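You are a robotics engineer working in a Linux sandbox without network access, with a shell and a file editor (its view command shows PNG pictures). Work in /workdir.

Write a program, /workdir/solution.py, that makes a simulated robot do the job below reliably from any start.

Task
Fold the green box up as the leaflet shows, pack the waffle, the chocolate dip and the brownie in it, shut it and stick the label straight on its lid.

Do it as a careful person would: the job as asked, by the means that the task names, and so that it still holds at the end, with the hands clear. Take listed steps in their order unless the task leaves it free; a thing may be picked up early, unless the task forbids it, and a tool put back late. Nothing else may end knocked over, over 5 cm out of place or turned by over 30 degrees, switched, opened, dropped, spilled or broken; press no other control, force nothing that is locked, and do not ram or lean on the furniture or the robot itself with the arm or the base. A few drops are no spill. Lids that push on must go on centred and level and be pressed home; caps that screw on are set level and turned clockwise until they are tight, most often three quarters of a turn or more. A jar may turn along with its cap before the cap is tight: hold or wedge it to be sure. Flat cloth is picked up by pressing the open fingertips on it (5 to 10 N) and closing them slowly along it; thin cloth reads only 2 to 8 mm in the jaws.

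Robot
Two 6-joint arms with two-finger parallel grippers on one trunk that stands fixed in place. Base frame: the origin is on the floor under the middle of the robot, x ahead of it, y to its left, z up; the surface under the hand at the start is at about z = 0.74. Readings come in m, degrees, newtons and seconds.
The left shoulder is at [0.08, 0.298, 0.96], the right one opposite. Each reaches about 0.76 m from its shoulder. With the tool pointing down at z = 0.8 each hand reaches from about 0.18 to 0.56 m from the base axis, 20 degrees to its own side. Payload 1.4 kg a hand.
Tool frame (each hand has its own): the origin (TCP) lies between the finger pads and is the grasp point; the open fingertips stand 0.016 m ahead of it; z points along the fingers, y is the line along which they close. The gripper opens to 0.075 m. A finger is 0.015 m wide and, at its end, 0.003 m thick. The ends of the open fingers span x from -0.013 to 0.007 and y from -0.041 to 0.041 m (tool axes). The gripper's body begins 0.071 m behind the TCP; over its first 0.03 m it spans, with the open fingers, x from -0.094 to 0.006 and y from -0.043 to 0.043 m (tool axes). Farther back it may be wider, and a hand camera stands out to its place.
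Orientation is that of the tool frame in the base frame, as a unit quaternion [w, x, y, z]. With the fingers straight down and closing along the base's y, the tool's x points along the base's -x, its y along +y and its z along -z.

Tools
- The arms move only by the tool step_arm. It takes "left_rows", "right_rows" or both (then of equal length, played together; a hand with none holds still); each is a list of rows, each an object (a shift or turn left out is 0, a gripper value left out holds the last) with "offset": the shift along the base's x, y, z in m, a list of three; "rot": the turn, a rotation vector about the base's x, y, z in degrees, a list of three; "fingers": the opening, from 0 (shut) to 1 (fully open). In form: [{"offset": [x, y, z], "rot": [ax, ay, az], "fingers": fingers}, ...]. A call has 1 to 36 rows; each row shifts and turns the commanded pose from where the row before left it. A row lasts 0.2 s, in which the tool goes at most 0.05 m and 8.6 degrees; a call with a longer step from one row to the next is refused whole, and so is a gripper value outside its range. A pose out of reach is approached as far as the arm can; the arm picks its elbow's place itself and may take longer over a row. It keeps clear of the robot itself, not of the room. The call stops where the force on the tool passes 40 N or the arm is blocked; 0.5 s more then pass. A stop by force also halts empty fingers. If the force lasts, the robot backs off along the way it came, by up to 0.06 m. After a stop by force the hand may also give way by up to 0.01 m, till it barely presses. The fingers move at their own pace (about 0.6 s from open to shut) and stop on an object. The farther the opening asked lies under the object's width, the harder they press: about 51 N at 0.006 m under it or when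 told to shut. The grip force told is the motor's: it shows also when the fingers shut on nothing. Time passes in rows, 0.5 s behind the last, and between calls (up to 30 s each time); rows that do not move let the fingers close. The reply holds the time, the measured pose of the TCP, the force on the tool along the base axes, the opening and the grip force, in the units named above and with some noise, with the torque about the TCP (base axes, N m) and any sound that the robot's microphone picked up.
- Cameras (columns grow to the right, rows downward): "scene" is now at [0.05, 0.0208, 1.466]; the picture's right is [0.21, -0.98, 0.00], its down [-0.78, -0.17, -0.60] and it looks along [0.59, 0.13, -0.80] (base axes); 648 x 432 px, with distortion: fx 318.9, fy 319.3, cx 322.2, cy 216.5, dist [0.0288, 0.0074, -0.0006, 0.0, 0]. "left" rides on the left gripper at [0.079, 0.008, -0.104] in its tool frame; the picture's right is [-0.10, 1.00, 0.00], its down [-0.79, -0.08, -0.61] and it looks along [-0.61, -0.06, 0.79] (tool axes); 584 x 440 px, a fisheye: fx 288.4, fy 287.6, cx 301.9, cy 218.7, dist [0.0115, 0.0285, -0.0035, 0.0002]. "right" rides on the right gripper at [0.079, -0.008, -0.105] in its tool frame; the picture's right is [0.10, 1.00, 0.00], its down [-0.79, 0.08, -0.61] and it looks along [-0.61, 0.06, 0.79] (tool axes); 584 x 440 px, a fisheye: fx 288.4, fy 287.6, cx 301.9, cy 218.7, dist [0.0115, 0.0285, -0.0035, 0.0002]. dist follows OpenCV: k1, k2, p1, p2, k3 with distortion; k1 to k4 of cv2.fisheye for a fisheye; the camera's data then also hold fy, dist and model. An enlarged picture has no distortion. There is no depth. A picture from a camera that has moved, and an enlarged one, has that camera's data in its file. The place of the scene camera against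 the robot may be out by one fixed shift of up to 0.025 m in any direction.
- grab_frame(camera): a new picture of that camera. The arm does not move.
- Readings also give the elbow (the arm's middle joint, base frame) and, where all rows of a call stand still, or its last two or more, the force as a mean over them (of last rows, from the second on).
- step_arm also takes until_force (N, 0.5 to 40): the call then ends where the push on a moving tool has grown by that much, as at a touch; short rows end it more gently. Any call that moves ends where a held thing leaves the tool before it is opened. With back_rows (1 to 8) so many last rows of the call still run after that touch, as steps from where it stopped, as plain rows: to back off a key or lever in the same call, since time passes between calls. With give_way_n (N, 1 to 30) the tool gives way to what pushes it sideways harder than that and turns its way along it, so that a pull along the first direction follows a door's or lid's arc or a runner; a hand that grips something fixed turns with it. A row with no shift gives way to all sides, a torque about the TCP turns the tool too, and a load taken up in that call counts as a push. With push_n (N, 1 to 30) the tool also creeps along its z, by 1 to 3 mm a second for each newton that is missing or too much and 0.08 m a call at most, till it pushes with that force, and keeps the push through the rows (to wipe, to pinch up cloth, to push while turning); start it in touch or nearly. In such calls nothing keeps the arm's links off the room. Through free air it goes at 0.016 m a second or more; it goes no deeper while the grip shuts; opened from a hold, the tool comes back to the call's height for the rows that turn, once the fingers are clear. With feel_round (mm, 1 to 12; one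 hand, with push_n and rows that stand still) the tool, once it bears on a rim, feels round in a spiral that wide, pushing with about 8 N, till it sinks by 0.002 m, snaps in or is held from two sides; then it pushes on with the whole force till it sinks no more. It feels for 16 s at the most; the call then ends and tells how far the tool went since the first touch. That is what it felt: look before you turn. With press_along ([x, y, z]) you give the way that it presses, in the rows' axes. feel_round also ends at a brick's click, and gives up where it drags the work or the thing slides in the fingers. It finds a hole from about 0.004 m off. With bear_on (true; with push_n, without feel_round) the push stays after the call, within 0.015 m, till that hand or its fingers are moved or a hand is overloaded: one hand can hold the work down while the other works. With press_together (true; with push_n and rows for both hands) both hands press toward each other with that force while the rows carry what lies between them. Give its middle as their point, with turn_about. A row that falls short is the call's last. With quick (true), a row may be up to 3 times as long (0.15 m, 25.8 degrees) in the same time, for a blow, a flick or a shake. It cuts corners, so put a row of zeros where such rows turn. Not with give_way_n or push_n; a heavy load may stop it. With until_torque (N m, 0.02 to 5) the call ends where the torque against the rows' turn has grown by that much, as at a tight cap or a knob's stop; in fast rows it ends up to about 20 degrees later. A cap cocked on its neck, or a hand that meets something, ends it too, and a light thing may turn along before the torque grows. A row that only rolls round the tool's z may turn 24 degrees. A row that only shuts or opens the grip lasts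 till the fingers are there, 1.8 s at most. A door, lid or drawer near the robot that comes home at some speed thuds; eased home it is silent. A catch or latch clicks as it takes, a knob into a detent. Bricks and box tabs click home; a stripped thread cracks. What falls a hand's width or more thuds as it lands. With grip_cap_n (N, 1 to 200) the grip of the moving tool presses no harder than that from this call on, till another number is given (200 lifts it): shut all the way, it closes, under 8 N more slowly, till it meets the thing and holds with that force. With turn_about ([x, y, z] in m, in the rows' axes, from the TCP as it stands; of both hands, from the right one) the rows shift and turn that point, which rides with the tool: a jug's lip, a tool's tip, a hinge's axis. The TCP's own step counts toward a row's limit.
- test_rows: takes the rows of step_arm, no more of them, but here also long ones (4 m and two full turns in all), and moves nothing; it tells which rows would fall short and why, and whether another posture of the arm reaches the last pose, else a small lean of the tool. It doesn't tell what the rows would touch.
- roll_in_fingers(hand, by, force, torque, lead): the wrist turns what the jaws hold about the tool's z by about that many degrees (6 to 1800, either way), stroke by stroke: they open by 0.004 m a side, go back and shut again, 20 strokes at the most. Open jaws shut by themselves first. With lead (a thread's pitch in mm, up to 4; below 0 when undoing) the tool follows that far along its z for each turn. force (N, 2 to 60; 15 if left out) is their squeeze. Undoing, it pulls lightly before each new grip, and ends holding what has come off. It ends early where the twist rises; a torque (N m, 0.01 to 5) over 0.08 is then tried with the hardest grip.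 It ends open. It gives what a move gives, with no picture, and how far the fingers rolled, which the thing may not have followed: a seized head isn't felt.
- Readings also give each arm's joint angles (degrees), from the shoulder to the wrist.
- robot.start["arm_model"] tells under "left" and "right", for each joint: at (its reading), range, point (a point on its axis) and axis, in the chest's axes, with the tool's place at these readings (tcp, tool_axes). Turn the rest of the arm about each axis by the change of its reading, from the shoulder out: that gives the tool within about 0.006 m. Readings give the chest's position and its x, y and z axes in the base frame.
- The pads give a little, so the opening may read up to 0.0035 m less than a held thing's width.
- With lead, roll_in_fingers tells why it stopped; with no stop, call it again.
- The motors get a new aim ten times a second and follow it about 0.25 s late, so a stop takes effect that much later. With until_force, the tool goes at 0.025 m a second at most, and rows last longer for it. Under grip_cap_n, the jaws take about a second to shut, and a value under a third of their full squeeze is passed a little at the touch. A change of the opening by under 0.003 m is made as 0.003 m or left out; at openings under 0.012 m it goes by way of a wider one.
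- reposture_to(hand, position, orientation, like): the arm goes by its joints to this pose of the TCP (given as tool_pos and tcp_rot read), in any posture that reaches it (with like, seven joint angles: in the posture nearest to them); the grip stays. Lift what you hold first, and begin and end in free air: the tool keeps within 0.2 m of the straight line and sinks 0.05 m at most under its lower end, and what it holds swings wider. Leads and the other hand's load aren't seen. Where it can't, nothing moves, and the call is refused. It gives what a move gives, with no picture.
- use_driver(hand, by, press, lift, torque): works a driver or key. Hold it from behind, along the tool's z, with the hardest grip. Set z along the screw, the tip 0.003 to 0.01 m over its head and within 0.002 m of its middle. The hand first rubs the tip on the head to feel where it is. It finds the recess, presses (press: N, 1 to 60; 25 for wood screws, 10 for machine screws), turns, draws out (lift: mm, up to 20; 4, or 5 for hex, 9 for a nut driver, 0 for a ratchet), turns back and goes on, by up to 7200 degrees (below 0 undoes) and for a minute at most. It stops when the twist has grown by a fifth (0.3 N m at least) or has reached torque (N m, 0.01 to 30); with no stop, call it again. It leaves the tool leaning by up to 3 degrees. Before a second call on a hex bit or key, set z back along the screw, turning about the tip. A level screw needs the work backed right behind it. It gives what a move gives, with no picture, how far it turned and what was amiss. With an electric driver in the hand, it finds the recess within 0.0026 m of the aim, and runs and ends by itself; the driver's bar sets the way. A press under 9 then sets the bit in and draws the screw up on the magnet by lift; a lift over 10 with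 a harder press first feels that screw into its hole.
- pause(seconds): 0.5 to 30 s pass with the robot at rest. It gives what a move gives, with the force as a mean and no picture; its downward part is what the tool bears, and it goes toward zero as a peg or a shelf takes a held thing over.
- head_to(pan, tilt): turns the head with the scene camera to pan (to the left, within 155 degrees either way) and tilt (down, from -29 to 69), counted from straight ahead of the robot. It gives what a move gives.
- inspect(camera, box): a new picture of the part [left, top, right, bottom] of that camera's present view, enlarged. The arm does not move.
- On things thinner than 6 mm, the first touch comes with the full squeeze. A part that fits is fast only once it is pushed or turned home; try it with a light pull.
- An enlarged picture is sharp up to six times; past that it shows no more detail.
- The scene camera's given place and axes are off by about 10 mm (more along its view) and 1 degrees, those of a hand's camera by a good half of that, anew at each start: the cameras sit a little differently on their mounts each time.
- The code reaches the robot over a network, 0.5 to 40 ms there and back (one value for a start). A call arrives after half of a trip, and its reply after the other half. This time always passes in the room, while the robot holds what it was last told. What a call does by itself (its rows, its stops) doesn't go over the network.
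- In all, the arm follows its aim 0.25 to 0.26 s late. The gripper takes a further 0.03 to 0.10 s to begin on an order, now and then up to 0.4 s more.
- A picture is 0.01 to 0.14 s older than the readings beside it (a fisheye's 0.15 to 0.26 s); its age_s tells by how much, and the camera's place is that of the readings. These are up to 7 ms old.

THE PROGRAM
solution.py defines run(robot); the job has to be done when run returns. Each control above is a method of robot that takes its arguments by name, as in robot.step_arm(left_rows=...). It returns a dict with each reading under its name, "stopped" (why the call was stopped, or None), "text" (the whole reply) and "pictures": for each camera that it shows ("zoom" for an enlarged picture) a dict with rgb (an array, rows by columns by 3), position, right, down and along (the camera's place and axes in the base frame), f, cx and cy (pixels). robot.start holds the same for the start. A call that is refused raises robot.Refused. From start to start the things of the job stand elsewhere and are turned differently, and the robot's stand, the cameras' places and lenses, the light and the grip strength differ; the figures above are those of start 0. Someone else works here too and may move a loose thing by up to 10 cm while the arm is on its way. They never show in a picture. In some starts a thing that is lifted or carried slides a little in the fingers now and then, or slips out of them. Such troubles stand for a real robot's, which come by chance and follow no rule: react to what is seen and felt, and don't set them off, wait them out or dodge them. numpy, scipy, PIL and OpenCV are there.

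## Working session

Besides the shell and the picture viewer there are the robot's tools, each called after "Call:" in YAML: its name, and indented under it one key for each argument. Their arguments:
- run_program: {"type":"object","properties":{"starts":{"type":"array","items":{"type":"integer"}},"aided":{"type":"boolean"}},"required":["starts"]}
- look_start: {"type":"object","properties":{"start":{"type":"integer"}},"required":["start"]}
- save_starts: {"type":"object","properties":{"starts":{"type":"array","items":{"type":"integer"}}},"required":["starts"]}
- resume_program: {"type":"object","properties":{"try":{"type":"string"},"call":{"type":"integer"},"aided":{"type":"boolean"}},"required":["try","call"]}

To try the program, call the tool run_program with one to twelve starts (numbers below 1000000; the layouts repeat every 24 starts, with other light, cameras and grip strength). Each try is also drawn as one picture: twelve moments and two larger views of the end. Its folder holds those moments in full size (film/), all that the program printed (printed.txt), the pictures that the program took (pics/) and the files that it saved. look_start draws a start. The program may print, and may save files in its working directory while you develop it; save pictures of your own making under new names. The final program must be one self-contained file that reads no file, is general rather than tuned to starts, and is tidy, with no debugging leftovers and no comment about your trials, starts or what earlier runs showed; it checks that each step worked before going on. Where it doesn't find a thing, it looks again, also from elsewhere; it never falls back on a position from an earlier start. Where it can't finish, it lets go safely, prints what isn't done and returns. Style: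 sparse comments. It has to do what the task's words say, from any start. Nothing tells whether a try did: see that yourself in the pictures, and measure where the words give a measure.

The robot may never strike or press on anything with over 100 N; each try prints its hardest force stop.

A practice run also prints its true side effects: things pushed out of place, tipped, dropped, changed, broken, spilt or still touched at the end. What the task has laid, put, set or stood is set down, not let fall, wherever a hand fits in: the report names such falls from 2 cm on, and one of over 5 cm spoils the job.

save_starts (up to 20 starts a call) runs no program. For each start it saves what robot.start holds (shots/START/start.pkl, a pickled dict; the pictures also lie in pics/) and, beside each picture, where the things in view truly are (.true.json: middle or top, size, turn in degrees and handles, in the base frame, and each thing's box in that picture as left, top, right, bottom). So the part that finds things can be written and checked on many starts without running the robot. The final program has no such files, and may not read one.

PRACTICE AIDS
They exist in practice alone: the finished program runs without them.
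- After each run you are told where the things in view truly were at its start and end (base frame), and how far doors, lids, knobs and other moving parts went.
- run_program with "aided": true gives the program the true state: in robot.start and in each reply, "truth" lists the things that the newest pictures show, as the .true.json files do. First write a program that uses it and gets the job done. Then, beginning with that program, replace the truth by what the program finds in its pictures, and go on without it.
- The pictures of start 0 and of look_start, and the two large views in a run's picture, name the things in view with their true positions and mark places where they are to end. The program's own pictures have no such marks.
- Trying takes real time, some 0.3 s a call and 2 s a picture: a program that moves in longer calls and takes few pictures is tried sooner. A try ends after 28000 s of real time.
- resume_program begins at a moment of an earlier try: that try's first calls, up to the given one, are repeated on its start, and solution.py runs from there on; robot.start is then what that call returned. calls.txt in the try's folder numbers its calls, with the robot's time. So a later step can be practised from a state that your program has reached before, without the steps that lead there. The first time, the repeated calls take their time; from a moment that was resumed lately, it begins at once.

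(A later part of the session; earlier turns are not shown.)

```bash
cd /workdir && cat build.sh && wc -l src/*.py exp/aid.py
```

```text
#!/bin/bash
# ./build.sh exp/x.py [checkpoint.pkl]
cd /workdir; (for f in src/*.py exp/dev.py $1; do cat $f; echo; echo; done
if [ -n "$2" ]; then python3 -c "
import base64,zlib,pickle,sys
b=open('$2','rb').read(); print('CK=%r'%base64.b64encode(zlib.compress(b)).decode()); print('resume at call',pickle.loads(b)[0],file=sys.stderr)"; fi) > solution.py; python3 -m py_compile solution.py && echo built
  143 src/00_head.py
  159 src/10_model.py
  349 src/20_arm.py
  127 src/30_calib.py
  151 src/50_job.py
   54 src/55_slide.py
  160 src/56_food.py
   79 src/57_layout.py
  277 src/60_fold.py
  122 src/70_lid.py
   77 src/75_label.py
  160 src/80_main.py
   57 exp/aid.py
 1915 total
```

```bash
cd /workdir && cat src/00_head.py src/10_model.py src/20_arm.py
```

```text
import re
from contextlib import suppress
from itertools import chain, islice

import numpy as np
import cv2
from scipy.ndimage import map_coordinates
from scipy.optimize import least_squares
from scipy.spatial import cKDTree
from scipy.spatial.transform import Rotation

HANDS = ("left", "right")
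TABLE = 0.74


# ---------------------------------------------------------------- geometry

def unit(v):
    v = np.asarray(v, float)
    return v / (np.linalg.norm(v) + 1e-12)


def expm(w):
    return cv2.Rodrigues(np.asarray(w, float))[0]


def logm(R):
    return Rotation.from_matrix(R).as_rotvec()


def rx(deg):
    return expm([np.radians(deg), 0, 0])


def ry(deg):
    return expm([0, np.radians(deg), 0])


def rz(deg):
    return expm([0, 0, np.radians(deg)])


def pose(p=(0, 0, 0), R=None):
    T = np.eye(4)
    T[:3, 3] = p
    if R is not None:
        T[:3, :3] = R
    return T


def inv(T):
    return pose(-T[:3, :3].T @ T[:3, 3], T[:3, :3].T)


def apply(T, P):
    return np.asarray(P, float) @ T[:3, :3].T + T[:3, 3]


def hinge(point, axis, rad):
    R = expm(np.asarray(axis, float) * rad)
    return pose(point - R @ point, R)


def blend(A, B, s):
    turn = logm(B[:3, :3] @ A[:3, :3].T)
    return pose(A[:3, 3] + s * (B[:3, 3] - A[:3, 3]), expm(s * turn) @ A[:3, :3])


def gap(A, B):
    return np.linalg.norm(B[:3, 3] - A[:3, 3]), np.degrees(np.linalg.norm(logm(B[:3, :3] @ A[:3, :3].T)))


def polar(degrees, radius):
    return radius * np.cos(np.radians(degrees)), radius * np.sin(np.radians(degrees))


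def tan(degrees):
    return np.tan(np.radians(degrees))


def wrap(deg):
    return (deg + 180.0) % 360.0 - 180.0


def read_pose(reply, hand):
    w, x, y, z = reply[hand + "_tcp_rot"]
    return pose(reply[hand + "_tool_pos"], Rotation.from_quat([x, y, z, w]).as_matrix())


DOWN = np.diag([-1.0, 1.0, -1.0])
REAL_JOINTS = [0, 1, 3, 4, 5, 6]


def read_joints(reply, hand):
    return np.radians(np.array(reply[hand + "_joint angles"], float)[REAL_JOINTS])


class Chain:
    """Kinematics of one arm, in the base frame."""

    def __init__(self, start, hand):
        m = start["arm_model"][hand]
        chest = pose(start["chest position"], np.array(start["chest axes"], float).T)
        self.zero = np.radians(np.array(m["at"], float)[REAL_JOINTS])
        self.low, self.high = np.radians(np.array(m["range"], float)[REAL_JOINTS]).T
        self.points = apply(chest, np.array(m["point"], float)[REAL_JOINTS])
        self.axes = np.array([chest[:3, :3] @ unit(a) for a in np.array(m["axis"], float)[REAL_JOINTS]])
        R = Rotation.from_matrix(np.array(m["tool_axes"], float).T).as_matrix()
        self.home = chest @ pose(m["tcp"], R)

    def frames(self, q):
        T, points, axes = np.eye(4), np.zeros((6, 3)), np.zeros((6, 3))
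        for i in range(6):
            points[i] = T[:3, :3] @ self.points[i] + T[:3, 3]
            axes[i] = T[:3, :3] @ self.axes[i]
            T = T @ hinge(self.points[i], self.axes[i], q[i] - self.zero[i])
        return T @ self.home, points, axes

    def fk(self, q):
        return self.frames(q)[0]

    def jacobian(self, q):
        T, points, axes = self.frames(q)
        return T, np.vstack([np.cross(axes, T[:3, 3] - points).T, axes.T])

    def ik(self, goal, q, margin=(0.0, 0.0), stiff=0.15):
        low, high = self.low + margin[0], self.high - margin[1]
        q = np.array(q, float)
        weight = np.array([1, 1, 1, stiff, stiff, stiff])
        for _ in range(40):
            T, J = self.jacobian(q)
            e = np.r_[goal[:3, 3] - T[:3, 3], logm(goal[:3, :3] @ T[:3, :3].T)] * weight
            J = J * weight[:, None]
            for _ in range(3):
                dq = np.linalg.solve(J.T @ J + 2e-5 * np.eye(6), J.T @ e)
                stuck = ((q <= low) & (dq < 0)) | ((q >= high) & (dq > 0))
                if not stuck.any():
                    break
                J[:, stuck] = 0
            before, q = q, np.clip(q + dq * min(1.0, 0.35 / (np.abs(dq).max() + 1e-9)), low, high)
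            if np.abs(q - before).max() < 5e-5:
                break
        return q, np.abs(e).max()
# ---------------------------------------------------------------- the box
# Box frame: origin in the middle of its floor, x to its right, y toward the lid, z up.

def mirrored(points, sx=1, sy=1):
    return [(sx * x, sy * y) for x, y in points][::sx * sy]


def box_panels():
    """name: (parent, point on the crease, axis of folding, outline), in mm on the flat blank."""
    ear = [(100, 65), (152.5, 65), (156.3, 68.8), (156.3, 110.7), (131, 125), (100, 127)]
    wing = [(92.2, 132.7), (101.5, 133.7), (110.5, 137.5), (120.3, 144.3), (131.5, 155.5), (143, 171),
            (150.3, 182.5), (150.3, 221.5), (92.2, 242.5)]
    corner = [(87, 249.1), (87, 289), (85, 297.5), (79.5, 305.5), (73.5, 309.2), (65, 311)]
    notch = [(-11, -129.3), (-9.5, -123.6), (-5.5, -119.6), (0, -118.1), (5.5, -119.6), (9.5, -123.6), (11, -129.3)]

    def rect(x0, x1, y0, y1):
        return [(x0, y0), (x1, y0), (x1, y1), (x0, y1)]

    panels = {
        "floor": (None, (0, 0), (1, 0), rect(-103.3, 103.3, -61.6, 61.6)),
        "front": ("floor", (0, -61.6), (-1, 0), [(-100, -129.3)] + notch + [(100, -129.3), (100, -61.6), (-100, -61.6)]),
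        "back": ("floor", (0, 61.6), (1, 0), rect(-100, 100, 61.6, 129.7)),
        "lid": ("back", (0, 129.7), (1, 0), rect(-92.2, 92.2, 129.7, 249.1)),
        "tuck": ("lid", (0, 249.1), (1, 0), corner + mirrored(corner, -1)),
    }
    for s, side in ((-1, "L"), (1, "R")):
        axis = (0, -s)
        panels["fear" + side] = ("front", (100 * s, 0), axis, mirrored(ear, s, -1))
        panels["bear" + side] = ("back", (100 * s, 0), axis, mirrored(ear, s))
        panels["wing" + side] = ("lid", (92.2 * s, 0), axis, mirrored(wing, s))
        panels["outer" + side] = ("floor", (103.3 * s, 0), axis, mirrored(rect(103.3, 171.3, -62.7, 62.7), s))
        panels["top" + side] = ("outer" + side, (171.3 * s, 0), axis, mirrored(rect(171.3, 178.1, -58.2, 58.2), s))
        panels["inner" + side] = ("top" + side, (178.1 * s, 0), axis,
                                  mirrored([(178.1, -58.2), (242.5, -55.5), (242.5, 55.5), (178.1, 58.2)], s))
    return {name: (parent, np.array([*point, 0]) / 1000, np.array([*axis, 0.0]),
                   np.array([(x, y, 0) for x, y in outline]) / 1000)
            for name, (parent, point, axis, outline) in panels.items()}


PANELS = box_panels()
CREASES = [name for name in PANELS if name != "floor"]
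CARD = 0.0016


def panel_poses(T, angles):
    poses = {}
    for name, (parent, point, axis, _) in PANELS.items():
        poses[name] = T if parent is None else poses[parent] @ hinge(point, axis, np.radians(angles.get(name, 0.0)))
    return poses


def inside(outline, P):
    x, y = P[:, 0, None], P[:, 1, None]
    a, b = outline, np.roll(outline, -1, 0)
    dy = np.where(b[:, 1] == a[:, 1], 1e-12, b[:, 1] - a[:, 1])
    crossing = ((a[:, 1] > y) != (b[:, 1] > y)) & (x < a[:, 0] + (y - a[:, 1]) * (b[:, 0] - a[:, 0]) / dy)
    return crossing.sum(1) % 2 == 1


def edge_samples(step=0.005):
    """Points along every panel's outline: place, direction, panel, and whether it is a cut edge."""
    points, tangents, owners = [], [], []
    for k, (_, _, _, outline) in enumerate(PANELS.values()):
        for a, b in zip(outline, np.roll(outline, -1, 0)):
            n = int(round(np.linalg.norm(b - a) / step))
            for i in range(n):
                points.append(a + (b - a) * (i + 0.5) / n)
                tangents.append(unit(b - a))
                owners.append(k)
    points, tangents = np.array(points), np.array(tangents)
    outward = np.cross(tangents, [0, 0, 1.0])
    cut = ~np.any([inside(p[3], points + 0.001 * outward) for p in PANELS.values()], 0)
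    open_edge = ~np.any([inside(p[3], points + 0.006 * outward) for p in PANELS.values()], 0)
    return points, tangents, outward, np.array(owners), cut, open_edge


EDGE_POINT, EDGE_ALONG, EDGE_OUT, EDGE_OWNER, EDGE_CUT, EDGE_OPEN = edge_samples()
UPRIGHT = {name: 0.0 if name.startswith(("lid", "tuck", "wing")) else 90.0 for name in CREASES}


def grid(xs, ys):
    return np.array([(x, y, 0) for x in xs for y in ys], float)


def face_samples(outline, step=0.008):
    P = grid(*(np.linspace(a + 2e-4, b - 2e-4, int((b - a) / step) + 2) for a, b in zip(outline.min(0)[:2], outline.max(0)[:2])))
    return P[inside(outline, P)]


FACES = {name: face_samples(panel[3]) for name, panel in PANELS.items()}


def box_points(B, angles):
    return np.concatenate([apply(T, FACES[name]) for name, T in panel_poses(B, angles).items()])


# ---------------------------------------------------------------- cameras

class View:
    """A picture with its camera; T maps camera axes (right, down, along) to the base frame."""

    def __init__(self, picture):
        self.rgb = np.asarray(picture["rgb"])
        R = np.array([picture["right"], picture["down"], picture["along"]], float).T
        self.T = pose(picture["position"], Rotation.from_matrix(R).as_matrix())
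        self.f = np.array([picture["f"], picture.get("fy", picture["f"])], float)
        self.c = np.array([picture["cx"], picture["cy"]], float)
        self.model = picture.get("model")
        self.dist = np.array(picture.get("dist", np.zeros(5)), float)
        self.size = np.array(self.rgb.shape[1::-1])
        self.smooth = cv2.GaussianBlur(self.rgb.astype(np.float32), (0, 0), 0.7)
        r, g, b = np.moveaxis(self.smooth, -1, 0)
        self.light = (r + g + b) / 3
        self.green = g - (r + b) / 2
        self.greenness = np.minimum(g - r, 1.6 * (g - b)) / (g + 12)

    def project(self, P, T=None):
        T = self.T if T is None else T
        d = (np.asarray(P, float) - T[:3, 3]) @ T[:3, :3]
        k = self.dist
        if self.model == "fisheye":
            r = np.hypot(d[..., 0], d[..., 1]) + 1e-12
            t = np.minimum(np.arctan2(r, d[..., 2]), 1.7)
            m = d[..., :2] * (t * (1 + t**2 * (k[0] + t**2 * (k[1] + t**2 * (k[2] + t**2 * k[3])))) / r)[..., None]
        else:
            m = d[..., :2] / np.maximum(d[..., 2:], 1e-3)
            if self.model:
                x, y = m[..., 0], m[..., 1]
                r2 = np.minimum(x * x + y * y, 3.0)
                s = 1 + r2 * (k[0] + r2 * (k[1] + r2 * k[4]))
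                m = np.stack([x * s + 2 * k[2] * x * y + k[3] * (r2 + 2 * x * x),
                              y * s + k[2] * (r2 + 2 * y * y) + 2 * k[3] * x * y], -1)
        return m * self.f + self.c

    def rays(self, pixels):
        m = ((np.asarray(pixels, float) - self.c) / self.f).reshape(-1, 1, 2)
        if self.model == "fisheye":
            m = cv2.fisheye.undistortPoints(m, np.eye(3), self.dist[:4])
        elif self.model:
            m = cv2.undistortPoints(m, np.eye(3), self.dist)
        d = np.c_[m.reshape(-1, 2), np.ones(len(m))] @ self.T[:3, :3].T
        return d / np.linalg.norm(d, axis=1, keepdims=True)

    def on_plane(self, pixels, z):
        d = self.rays(pixels)
        return self.T[:3, 3] + d * ((z - self.T[2, 3]) / np.minimum(d[:, 2], -1e-3))[:, None]

    def within(self, pixels, border=3):
        ok = np.all((pixels > border) & (pixels < self.size - 1 - border), -1)
        if self.model == "fisheye":
            ok &= np.linalg.norm((pixels - self.c) / self.f, axis=-1) < 1.02
        return ok

    def sample(self, layer, pixels):
        return map_coordinates(layer, [pixels[..., 1], pixels[..., 0]], order=1, mode="nearest")


def nudge(T, x):
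    return pose(T[:3, 3] + x[:3], expm(x[3:6]) @ T[:3, :3])
# ---------------------------------------------------------------- arms

class Trouble(Exception):
    pass


class Stopped(Trouble):
    pass


FRICTION = np.radians([0.15, 1.1, 0.85, 0.6, 0.65, 0.55])
PLAY = np.radians([-0.12, -0.06, 0.02, -0.05, -0.14, -0.2])
SAG = np.radians([0.0, 0.04, 0.05, 0.5, 0.1, 0.04])
SOFTNESS = 1 / np.array([80.0, 80.0, 80.0, 10.5, 10.5, 10.5])
OPEN = 0.075
TIP = np.array([0.0, 0.0, 0.016])
PALM = np.array([0.0, 0.0, -0.071])
HAND = np.array([(x, y * s, z) for s in (-1, 1) for x, y, z in (
    (0, 40, 16), (7, 58, -60), (-94, 43, -71), (-94, 43, -101), (94, 22, -92), (94, 22, -120))]) / 1000
# Balls that stand for the hand: place in the tool frame, then the radius kept from the trunk and from the other arm.
BALLS = np.array([(0, 0, 0, -58, 17), (3, 38, 12, -54, 5), (3, -38, 12, -54, 5), (-45, 0, -86, 1, 15),
                  (-85, 35, -86, -31, 16), (-85, -35, -86, -31, 16), (0, 35, -86, -33, 8), (0, -35, -86, -33, 8),
                  (79, 0, -104, -39, 14), (-44, 0, -140, -35, 31), (40, 0, -120, -53, 10),
                  (0, 0, 0, -25, 34), (0, 0, 0, -19, 46), (0, 0, 0, -5, 51)]) / 1000


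# Balls that enclose the hand: place in the tool frame and radius.
HULL = np.array([(x, y, -90, 23) for x in (-74, -44, -14) for y in (-24, 24)]
                + [(-44, 0, -128, 36), (-44, 0, -165, 36), (79, 0, -106, 23), (40, 0, -120, 14)]
                + [(x, y * s, z, r) for s in (-1, 1) for x, y, z, r in ((0, 30, 6, 12), (-8, 30, -22, 15), (-14, 30, -50, 18), (-46, 30, -56, 16))]) / 1000


def beyond(a, b):
    return np.hypot(np.maximum(a, 0), np.maximum(b, 0)) + np.minimum(np.maximum(a, b), 0)


class Arm:
    """One arm: what it was told, where its motors are, and where the tool then truly is."""

    def __init__(self, start, hand):
        self.hand = hand
        self.side = -1 if hand == "left" else 1
        self.chain = Chain(start, hand)
        self.told = read_pose(start, hand)
        self.q = read_joints(start, hand)
        self.aim = self.q.copy()
        self.way = np.zeros(6)
        self.trim = np.zeros(6)
        self.load = np.zeros(3)
        self.contact = TIP
        self.strain = np.zeros(6)
        self.offsets = np.zeros(6)
        self.base = np.eye(4)
        self.mount = inv(self.told) @ View(start["pictures"][hand]).T
        self.goal = self.true_pose(self.q)
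        self.read(start)

    def read(self, reply):
        self.q = self.chain.ik(read_pose(reply, self.hand), read_joints(reply, self.hand))[0]
        self.force = np.array(reply[self.hand + "_wrist_force"], float)
        self.width = reply[self.hand + "_grip_width"]

    def gravity(self, q):
        T, P, A = self.chain.frames(q)
        links = [((P[1] + P[2]) / 2, 1.5), ((P[2] + P[3]) / 2, 1.0), ((P[3] + P[4]) / 2, 0.45),
                 ((P[4] + P[5]) / 2, 0.4), (apply(T, [-0.04, 0, -0.09]), 0.75)]
        places = np.array([p for p, _ in links])
        weights = 9.81 * np.array([m for _, m in links])
        torque = np.zeros(6)
        for i in range(1, 6):
            lever = weights[i - 1:] @ (places[i - 1:] - P[i])
            torque[i] = A[i, 1] * lever[0] - A[i, 0] * lever[1]
        return torque

    def flex(self, q, way):
        return SAG * (self.gravity(q) - self.strain) + PLAY * way

    def true_pose(self, q):
        return self.base @ self.chain.fk(q + self.offsets + self.flex(q, self.way))

    @property
    def T(self):
        return self.true_pose(self.q)

    @property
    def lag(self):
        return apply(self.goal, TIP) - apply(self.T, TIP)

    def solve(self, T, q):
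        """Motor angles that put the tool at T, and by how much they miss it."""
        goal = inv(self.base) @ T
        for _ in range(2):
            shift = self.offsets + SAG * self.gravity(q)
            q, miss = self.chain.ik(goal, q + shift, (-0.06, -0.06))
            q = q - shift
        over = np.maximum(self.chain.low + 0.02 - q, q - self.chain.high + 0.02).max()
        return np.clip(q, self.chain.low, self.chain.high), max(miss, 0.15 * over)

    def command(self):
        q = self.aim + (FRICTION - PLAY) * self.way + self.trim + (SOFTNESS + SAG) * self.strain
        return self.chain.fk(np.clip(q, self.chain.low, self.chain.high))

    def step_to(self, T, load, ease=2.0):
        """The command that brings the tool to T and has it push there with the force `load`."""
        q, miss = self.solve(T, self.aim)
        if miss > 0.001:
            q = self.nearest(T, self.aim, 0.35)
            d, a = gap(self.true_pose(q), T)
            if d > 0.012 or a > 20:
                raise Trouble("a place is out of the %s arm's reach" % self.hand)
        strain = self.chain.jacobian(q)[1].T @ np.r_[load, np.cross(T[:3, :3] @ self.contact, load)]
        change = q - self.aim + 0.5 * SOFTNESS * (strain - self.strain)
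        self.way = np.clip(self.way + np.clip(change / np.radians(0.1), -ease, ease), -1, 1)
        self.trim *= np.exp(-np.abs(q - self.aim) / np.radians(8))
        self.aim, self.goal, self.load, self.strain = q, T, load, strain
        return self.command()

    def correct(self):
        """Shift the command so that joints stuck short of their aim get there."""
        error = self.aim - PLAY * self.way + SAG * self.strain - self.q
        off = np.abs(error) > np.radians([0.08, 0.08, 0.08, 0.2, 0.2, 0.4])
        turning = off & (error * self.way < 0.5 * np.abs(error))
        self.trim = np.clip(self.trim + np.where(off, error, 0) * np.where(turning, 0.0, 1.0), -0.03, 0.03)
        self.trim = np.where(turning, 0.5 * self.trim - 0.15 * FRICTION * np.sign(error), self.trim)
        self.way = np.where(off, np.sign(error), self.way)
        return self.command()

    def eased(self, T, axis, elbow=50):
        """T, leaned about this axis through the fingertips as far as it takes to keep the elbow bent."""
        tip, start = apply(T, TIP), np.r_[self.aim[0], 0.9, 1.3, 0.7, self.aim[4:]]
        for lean in range(0, 40, 2):
            leaned = hinge(tip, axis, np.radians(lean)) @ T
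            q, miss = self.solve(leaned, start)
            if miss < 0.001 and q[2] > np.radians(elbow):
                break
        return leaned

    def nearest(self, T, q, shy=1.0):
        """Motor angles well inside their ranges that bring the tool to T's place, turned as nearly like it as can be."""
        margin = shy * np.radians([[3, 3, 22, 4, 4, 3], [3, 3, 4, 4, 4, 3]])
        shift = self.offsets + SAG * self.gravity(q)
        return self.chain.ik(inv(self.base) @ T, q + shift, margin, 0.03)[0] - shift

    def route(self, stops):
        """Joint angles along straight lines through free air, bent where the joints can't follow them."""
        path, A = [self.aim], self.goal
        for B in stops:
            last, turns = self.nearest(B, self.posture(B)), path[-1:]
            for T in line(A, B, 0.04, 7.0):
                turns.append(self.nearest(T, turns[-1]))
            if np.abs(turns[-1] - last).max() > 0.2 or np.abs(np.diff(turns, axis=0)).max() > 0.35:
                turns = np.linspace(path[-1], last, int(np.abs(last - path[-1]).max() / 0.1) + 2)
            path += list(turns[1:])
            A = self.true_pose(path[-1])
        return path[1:]

    def posture(self, T):
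        """A first guess at the joints for T."""
        x, y, _ = T[:3, 3] - 0.15 * T[:3, 2] - self.chain.points[0]
        turn = np.arctan2(y, x)
        out, across = rz(np.degrees(turn))[:, :2].T @ T[:3, 2]
        q = np.r_[self.side * turn, 0.7, 1.5, 0.9 - np.arctan2(out, -T[2, 2]), np.arccos(self.side * across), 0]
        R = self.chain.fk(q)[:3, :3].T @ T[:3, :3]
        q[5] = self.side * np.arctan2(R[1, 0], R[0, 0])
        return self.chain.ik(T, np.clip(q, self.chain.low, self.chain.high))[0]

    def balls(self, q):
        T, P, _ = self.chain.frames(q)
        return np.r_[apply(T, BALLS[:-3, :3]), P[3:5], [(3 * P[3] + P[2]) / 4]]

    def hull(self, q):
        """Centres and radii of balls that enclose the hand and the forearm."""
        T, P, A = self.chain.frames(q)
        arm = [P[4] - self.side * d * A[4] for d in (0, 0.025, 0.05)] + [P[3] + k * (P[2] - P[3]) for k in (0, 0.2, 0.4)]
        return np.r_[apply(T, HULL[:, :3]), arm], np.r_[HULL[:, 3], [0.036] * 3, [0.046] * 3]

    def room(self, q, obstacles):
        centres, radii = self.hull(q)
        return (obstacles.query(centres)[0] - radii).min()

    def comfort(self, T, q=None):
        """Joints for T, and the least room (degrees or mm) to the joints' ends, the trunk and the table."""
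        q, miss = self.solve(T, self.posture(T) if q is None else q)
        if miss > 0.001:
            return q, -10 - 1000 * miss
        x, y, z = self.balls(q).T
        trunk = np.minimum(beyond(x - 0.224, z - 0.911), beyond(np.hypot(x - 0.065, np.abs(y) - 0.3) - 0.118, z - 1.064))
        joints = np.degrees(np.minimum(q - self.chain.low, self.chain.high - q)) - [0, 0, 25, 0, 12, 0]
        return q, min(joints.min(), 1000 * (trunk - BALLS[:, 3]).min() - 10, 1000 * (z[-3:].min() - TABLE) - 45,
                      1000 * (apply(T, HAND[np.abs(HAND[:, 2]) > 0.05])[:, 2].min() - TABLE) - 3)

    def restart(self, reply):
        """After a stop the robot aims at where the arm is."""
        self.told, self.aim = read_pose(reply, self.hand), self.q.copy()
        self.way, self.trim, self.strain, self.load = np.zeros(6), np.zeros(6), np.zeros(6), np.zeros(3)
        self.goal = self.T

    def reaches(self, poses, q=None):
        q = self.aim if q is None else q
        for T in poses:
            q, miss = self.solve(T, q)
            if miss > 0.001:
                return None
        return q


def line(A, B, step=0.03, turn=6.0):
    d, a = gap(A, B)
    n = int(max(1, np.ceil(d / step), np.ceil(a / turn)))
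    return [blend(A, B, (i + 1) / n) for i in range(n)]


def through(A, poses, step=0.03, turn=6.0):
    path = []
    for B in poses:
        path += line(A, B, step, turn)
        A = B
    return path


def ramp(points, steps):
    """These tuples of numbers joined up, with no change larger than `steps`; the first is left out."""
    return [p for a, b in zip(points, points[1:]) for p in np.linspace(a, b, int(np.abs(np.subtract(b, a) / steps).max()) + 2)[1:]]


def shifted(T, d):
    return pose(T[:3, 3] + d, T[:3, :3])


def raised(T, dz):
    return shifted(T, [0, 0, dz])


def lifted(T, clear):
    """T, raised till all of the hand is this high over the table."""
    return raised(T, max(0.0, TABLE + clear - apply(T, HAND)[:, 2].min()))


SHORTFALL = re.compile(r"(left|right) hand out of reach.*?\(row (\d+):.*?short by ([\d.]+) m and ([\d.]+) deg")


def as_row(A, B, fingers):
    row = {"offset": (B[:3, 3] - A[:3, 3]).tolist(), "rot": np.degrees(logm(B[:3, :3] @ A[:3, :3].T)).tolist()}
    return row if fingers is None else {**row, "fingers": float(fingers)}


class Rig:
    """The robot: plays paths of true tool poses on either or both arms."""

    def __init__(self, robot):
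        self.robot = robot
        self.left, self.right = self.arms = [Arm(robot.start, hand) for hand in HANDS]
        self.reply = robot.start
        self.clicks = 0

    def other(self, arm):
        return self.right if arm is self.left else self.left

    def take(self, reply):
        self.reply = reply
        self.clicks += sum(row.count("click") for row in reply["text"].splitlines() if row.startswith("heard"))
        for arm in self.arms:
            arm.read(reply)

    def send(self, commands, skips=8, **options):
        """commands: {arm: [(commanded pose, fingers), ...]}, all equally long. Rows that fall short are skipped."""
        tracks = {arm: [(arm.told, None)] for arm in commands}
        for stage in zip(*commands.values()):
            gaps = [gap(track[-1][0], T) for track, (T, _) in zip(tracks.values(), stage)]
            n = int(max(max(1, np.ceil(d / 0.049), np.ceil(a / 8.4)) for d, a in gaps))
            for track, (T, fingers) in zip(tracks.values(), stage):
                track += [(blend(track[-1][0], T, (i + 1) / n), fingers) for i in range(n)]
        total = len(track) - 1
        count = min(total, 36)
        self.take(self.robot.step_arm(**{arm.hand + "_rows": [as_row(A, *b) for (A, _), b in zip(track, track[1:count + 1])]
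                                         for arm, track in tracks.items()}, **options))
        if self.reply["stopped"]:
            why, holding = self.reply["stopped"], {arm: (arm.goal, 0.8 * arm.load) for arm in self.arms if arm not in commands}
            for arm in self.arms:
                arm.restart(self.reply)
            for arm, (T, load) in holding.items():
                if load.any():
                    self.play({arm: [T] * 3}, loads={arm: load})
            raise Stopped(why)
        short = {hand: (int(row), 1000 * float(d) + float(a)) for hand, row, d, a in SHORTFALL.findall(self.reply["text"])}
        count = min([count] + [row for row, _ in short.values()])
        for arm, track in tracks.items():
            before, arm.told = track[count - 1][0], track[count][0]
            if arm.hand in short:
                arm.told = blend(arm.told, before, min(1.0, short[arm.hand][1] / (gap(before, arm.told) @ np.array([1000, 1]) + 0.01)))
        if short and not skips:
            for arm in commands:
                arm.restart(self.reply)
                arm.told = tracks[arm][count - 1][0]
            raise Stopped("the arms can't follow a path")
        if count < total:
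            self.send({arm: track[count + 1:] for arm, track in tracks.items()}, skips - bool(short), **options)

    def play(self, paths, fingers=None, loads={}, ease=2.0, **options):
        """paths: {arm: [true poses]}, one pose a row; the shorter one waits at its end. Loads change evenly."""
        n = max(len(p) for p in paths.values())
        commands, before = {}, [dict(vars(arm)) for arm in self.arms]
        for arm in {*paths, *loads}:
            path = list(paths.get(arm, [arm.goal]))
            path += path[-1:] * (n - len(path))
            f = fingers.get(arm) if isinstance(fingers, dict) else fingers if arm in paths else None
            forces = np.linspace(arm.load, np.asarray(loads.get(arm, arm.load), float), n + 1)[1:]
            try:
                steps = [arm.step_to(T, load, ease) for T, load in zip(path, forces)]
            except Trouble:
                for each, state in zip(self.arms, before):
                    vars(each).update(state)
                raise
            commands[arm] = list(zip(steps, f if np.ndim(f) else [f] * n))
        self.send(commands, **options)

    def bear(self, loads, rows=4):
        self.play({arm: [arm.goal] * rows for arm in loads}, loads=loads)

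    def settle(self, arms, tolerance=0.001, tries=4):
        for _ in range(tries):
            late = [arm for arm in arms if gap(arm.T, arm.goal)[0] > tolerance]
            if not late:
                break
            self.send({arm: [(arm.correct(), None)] * 2 for arm in late})

    def insist(self, arm, tolerance, newtons, tries=6):
        """Pushes harder, up to this force, till the fingertips are at their goal; False if they don't get there."""
        for _ in range(tries):
            if np.linalg.norm(arm.lag) < tolerance:
                break
            J = arm.chain.jacobian(arm.q)[1][:3]
            load = arm.load + 0.6 * np.linalg.solve(J * SOFTNESS @ J.T, arm.lag)
            self.bear({arm: load * min(1.0, newtons / np.linalg.norm(load))}, 2)
        return np.linalg.norm(arm.lag) < tolerance

    def go(self, goals, fingers=None, step=0.035, turn=6.5, tolerance=None, **options):
        """goals: {arm: pose or list of poses}, joined by straight lines."""
        paths = {arm: through(arm.goal, g if isinstance(g, list) else [g], step, turn) for arm, g in goals.items()}
        self.play(paths, fingers, **options)
        if tolerance:
            self.settle(list(goals), tolerance)

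    def grip(self, arm, fingers, **options):
        for _ in range(3):
            before = arm.width
            self.send({arm: [(arm.told, fingers)] * 3}, **options)
            if abs(arm.width - before) < 0.002 or abs(arm.width - fingers * OPEN) < 0.004:
                break
```

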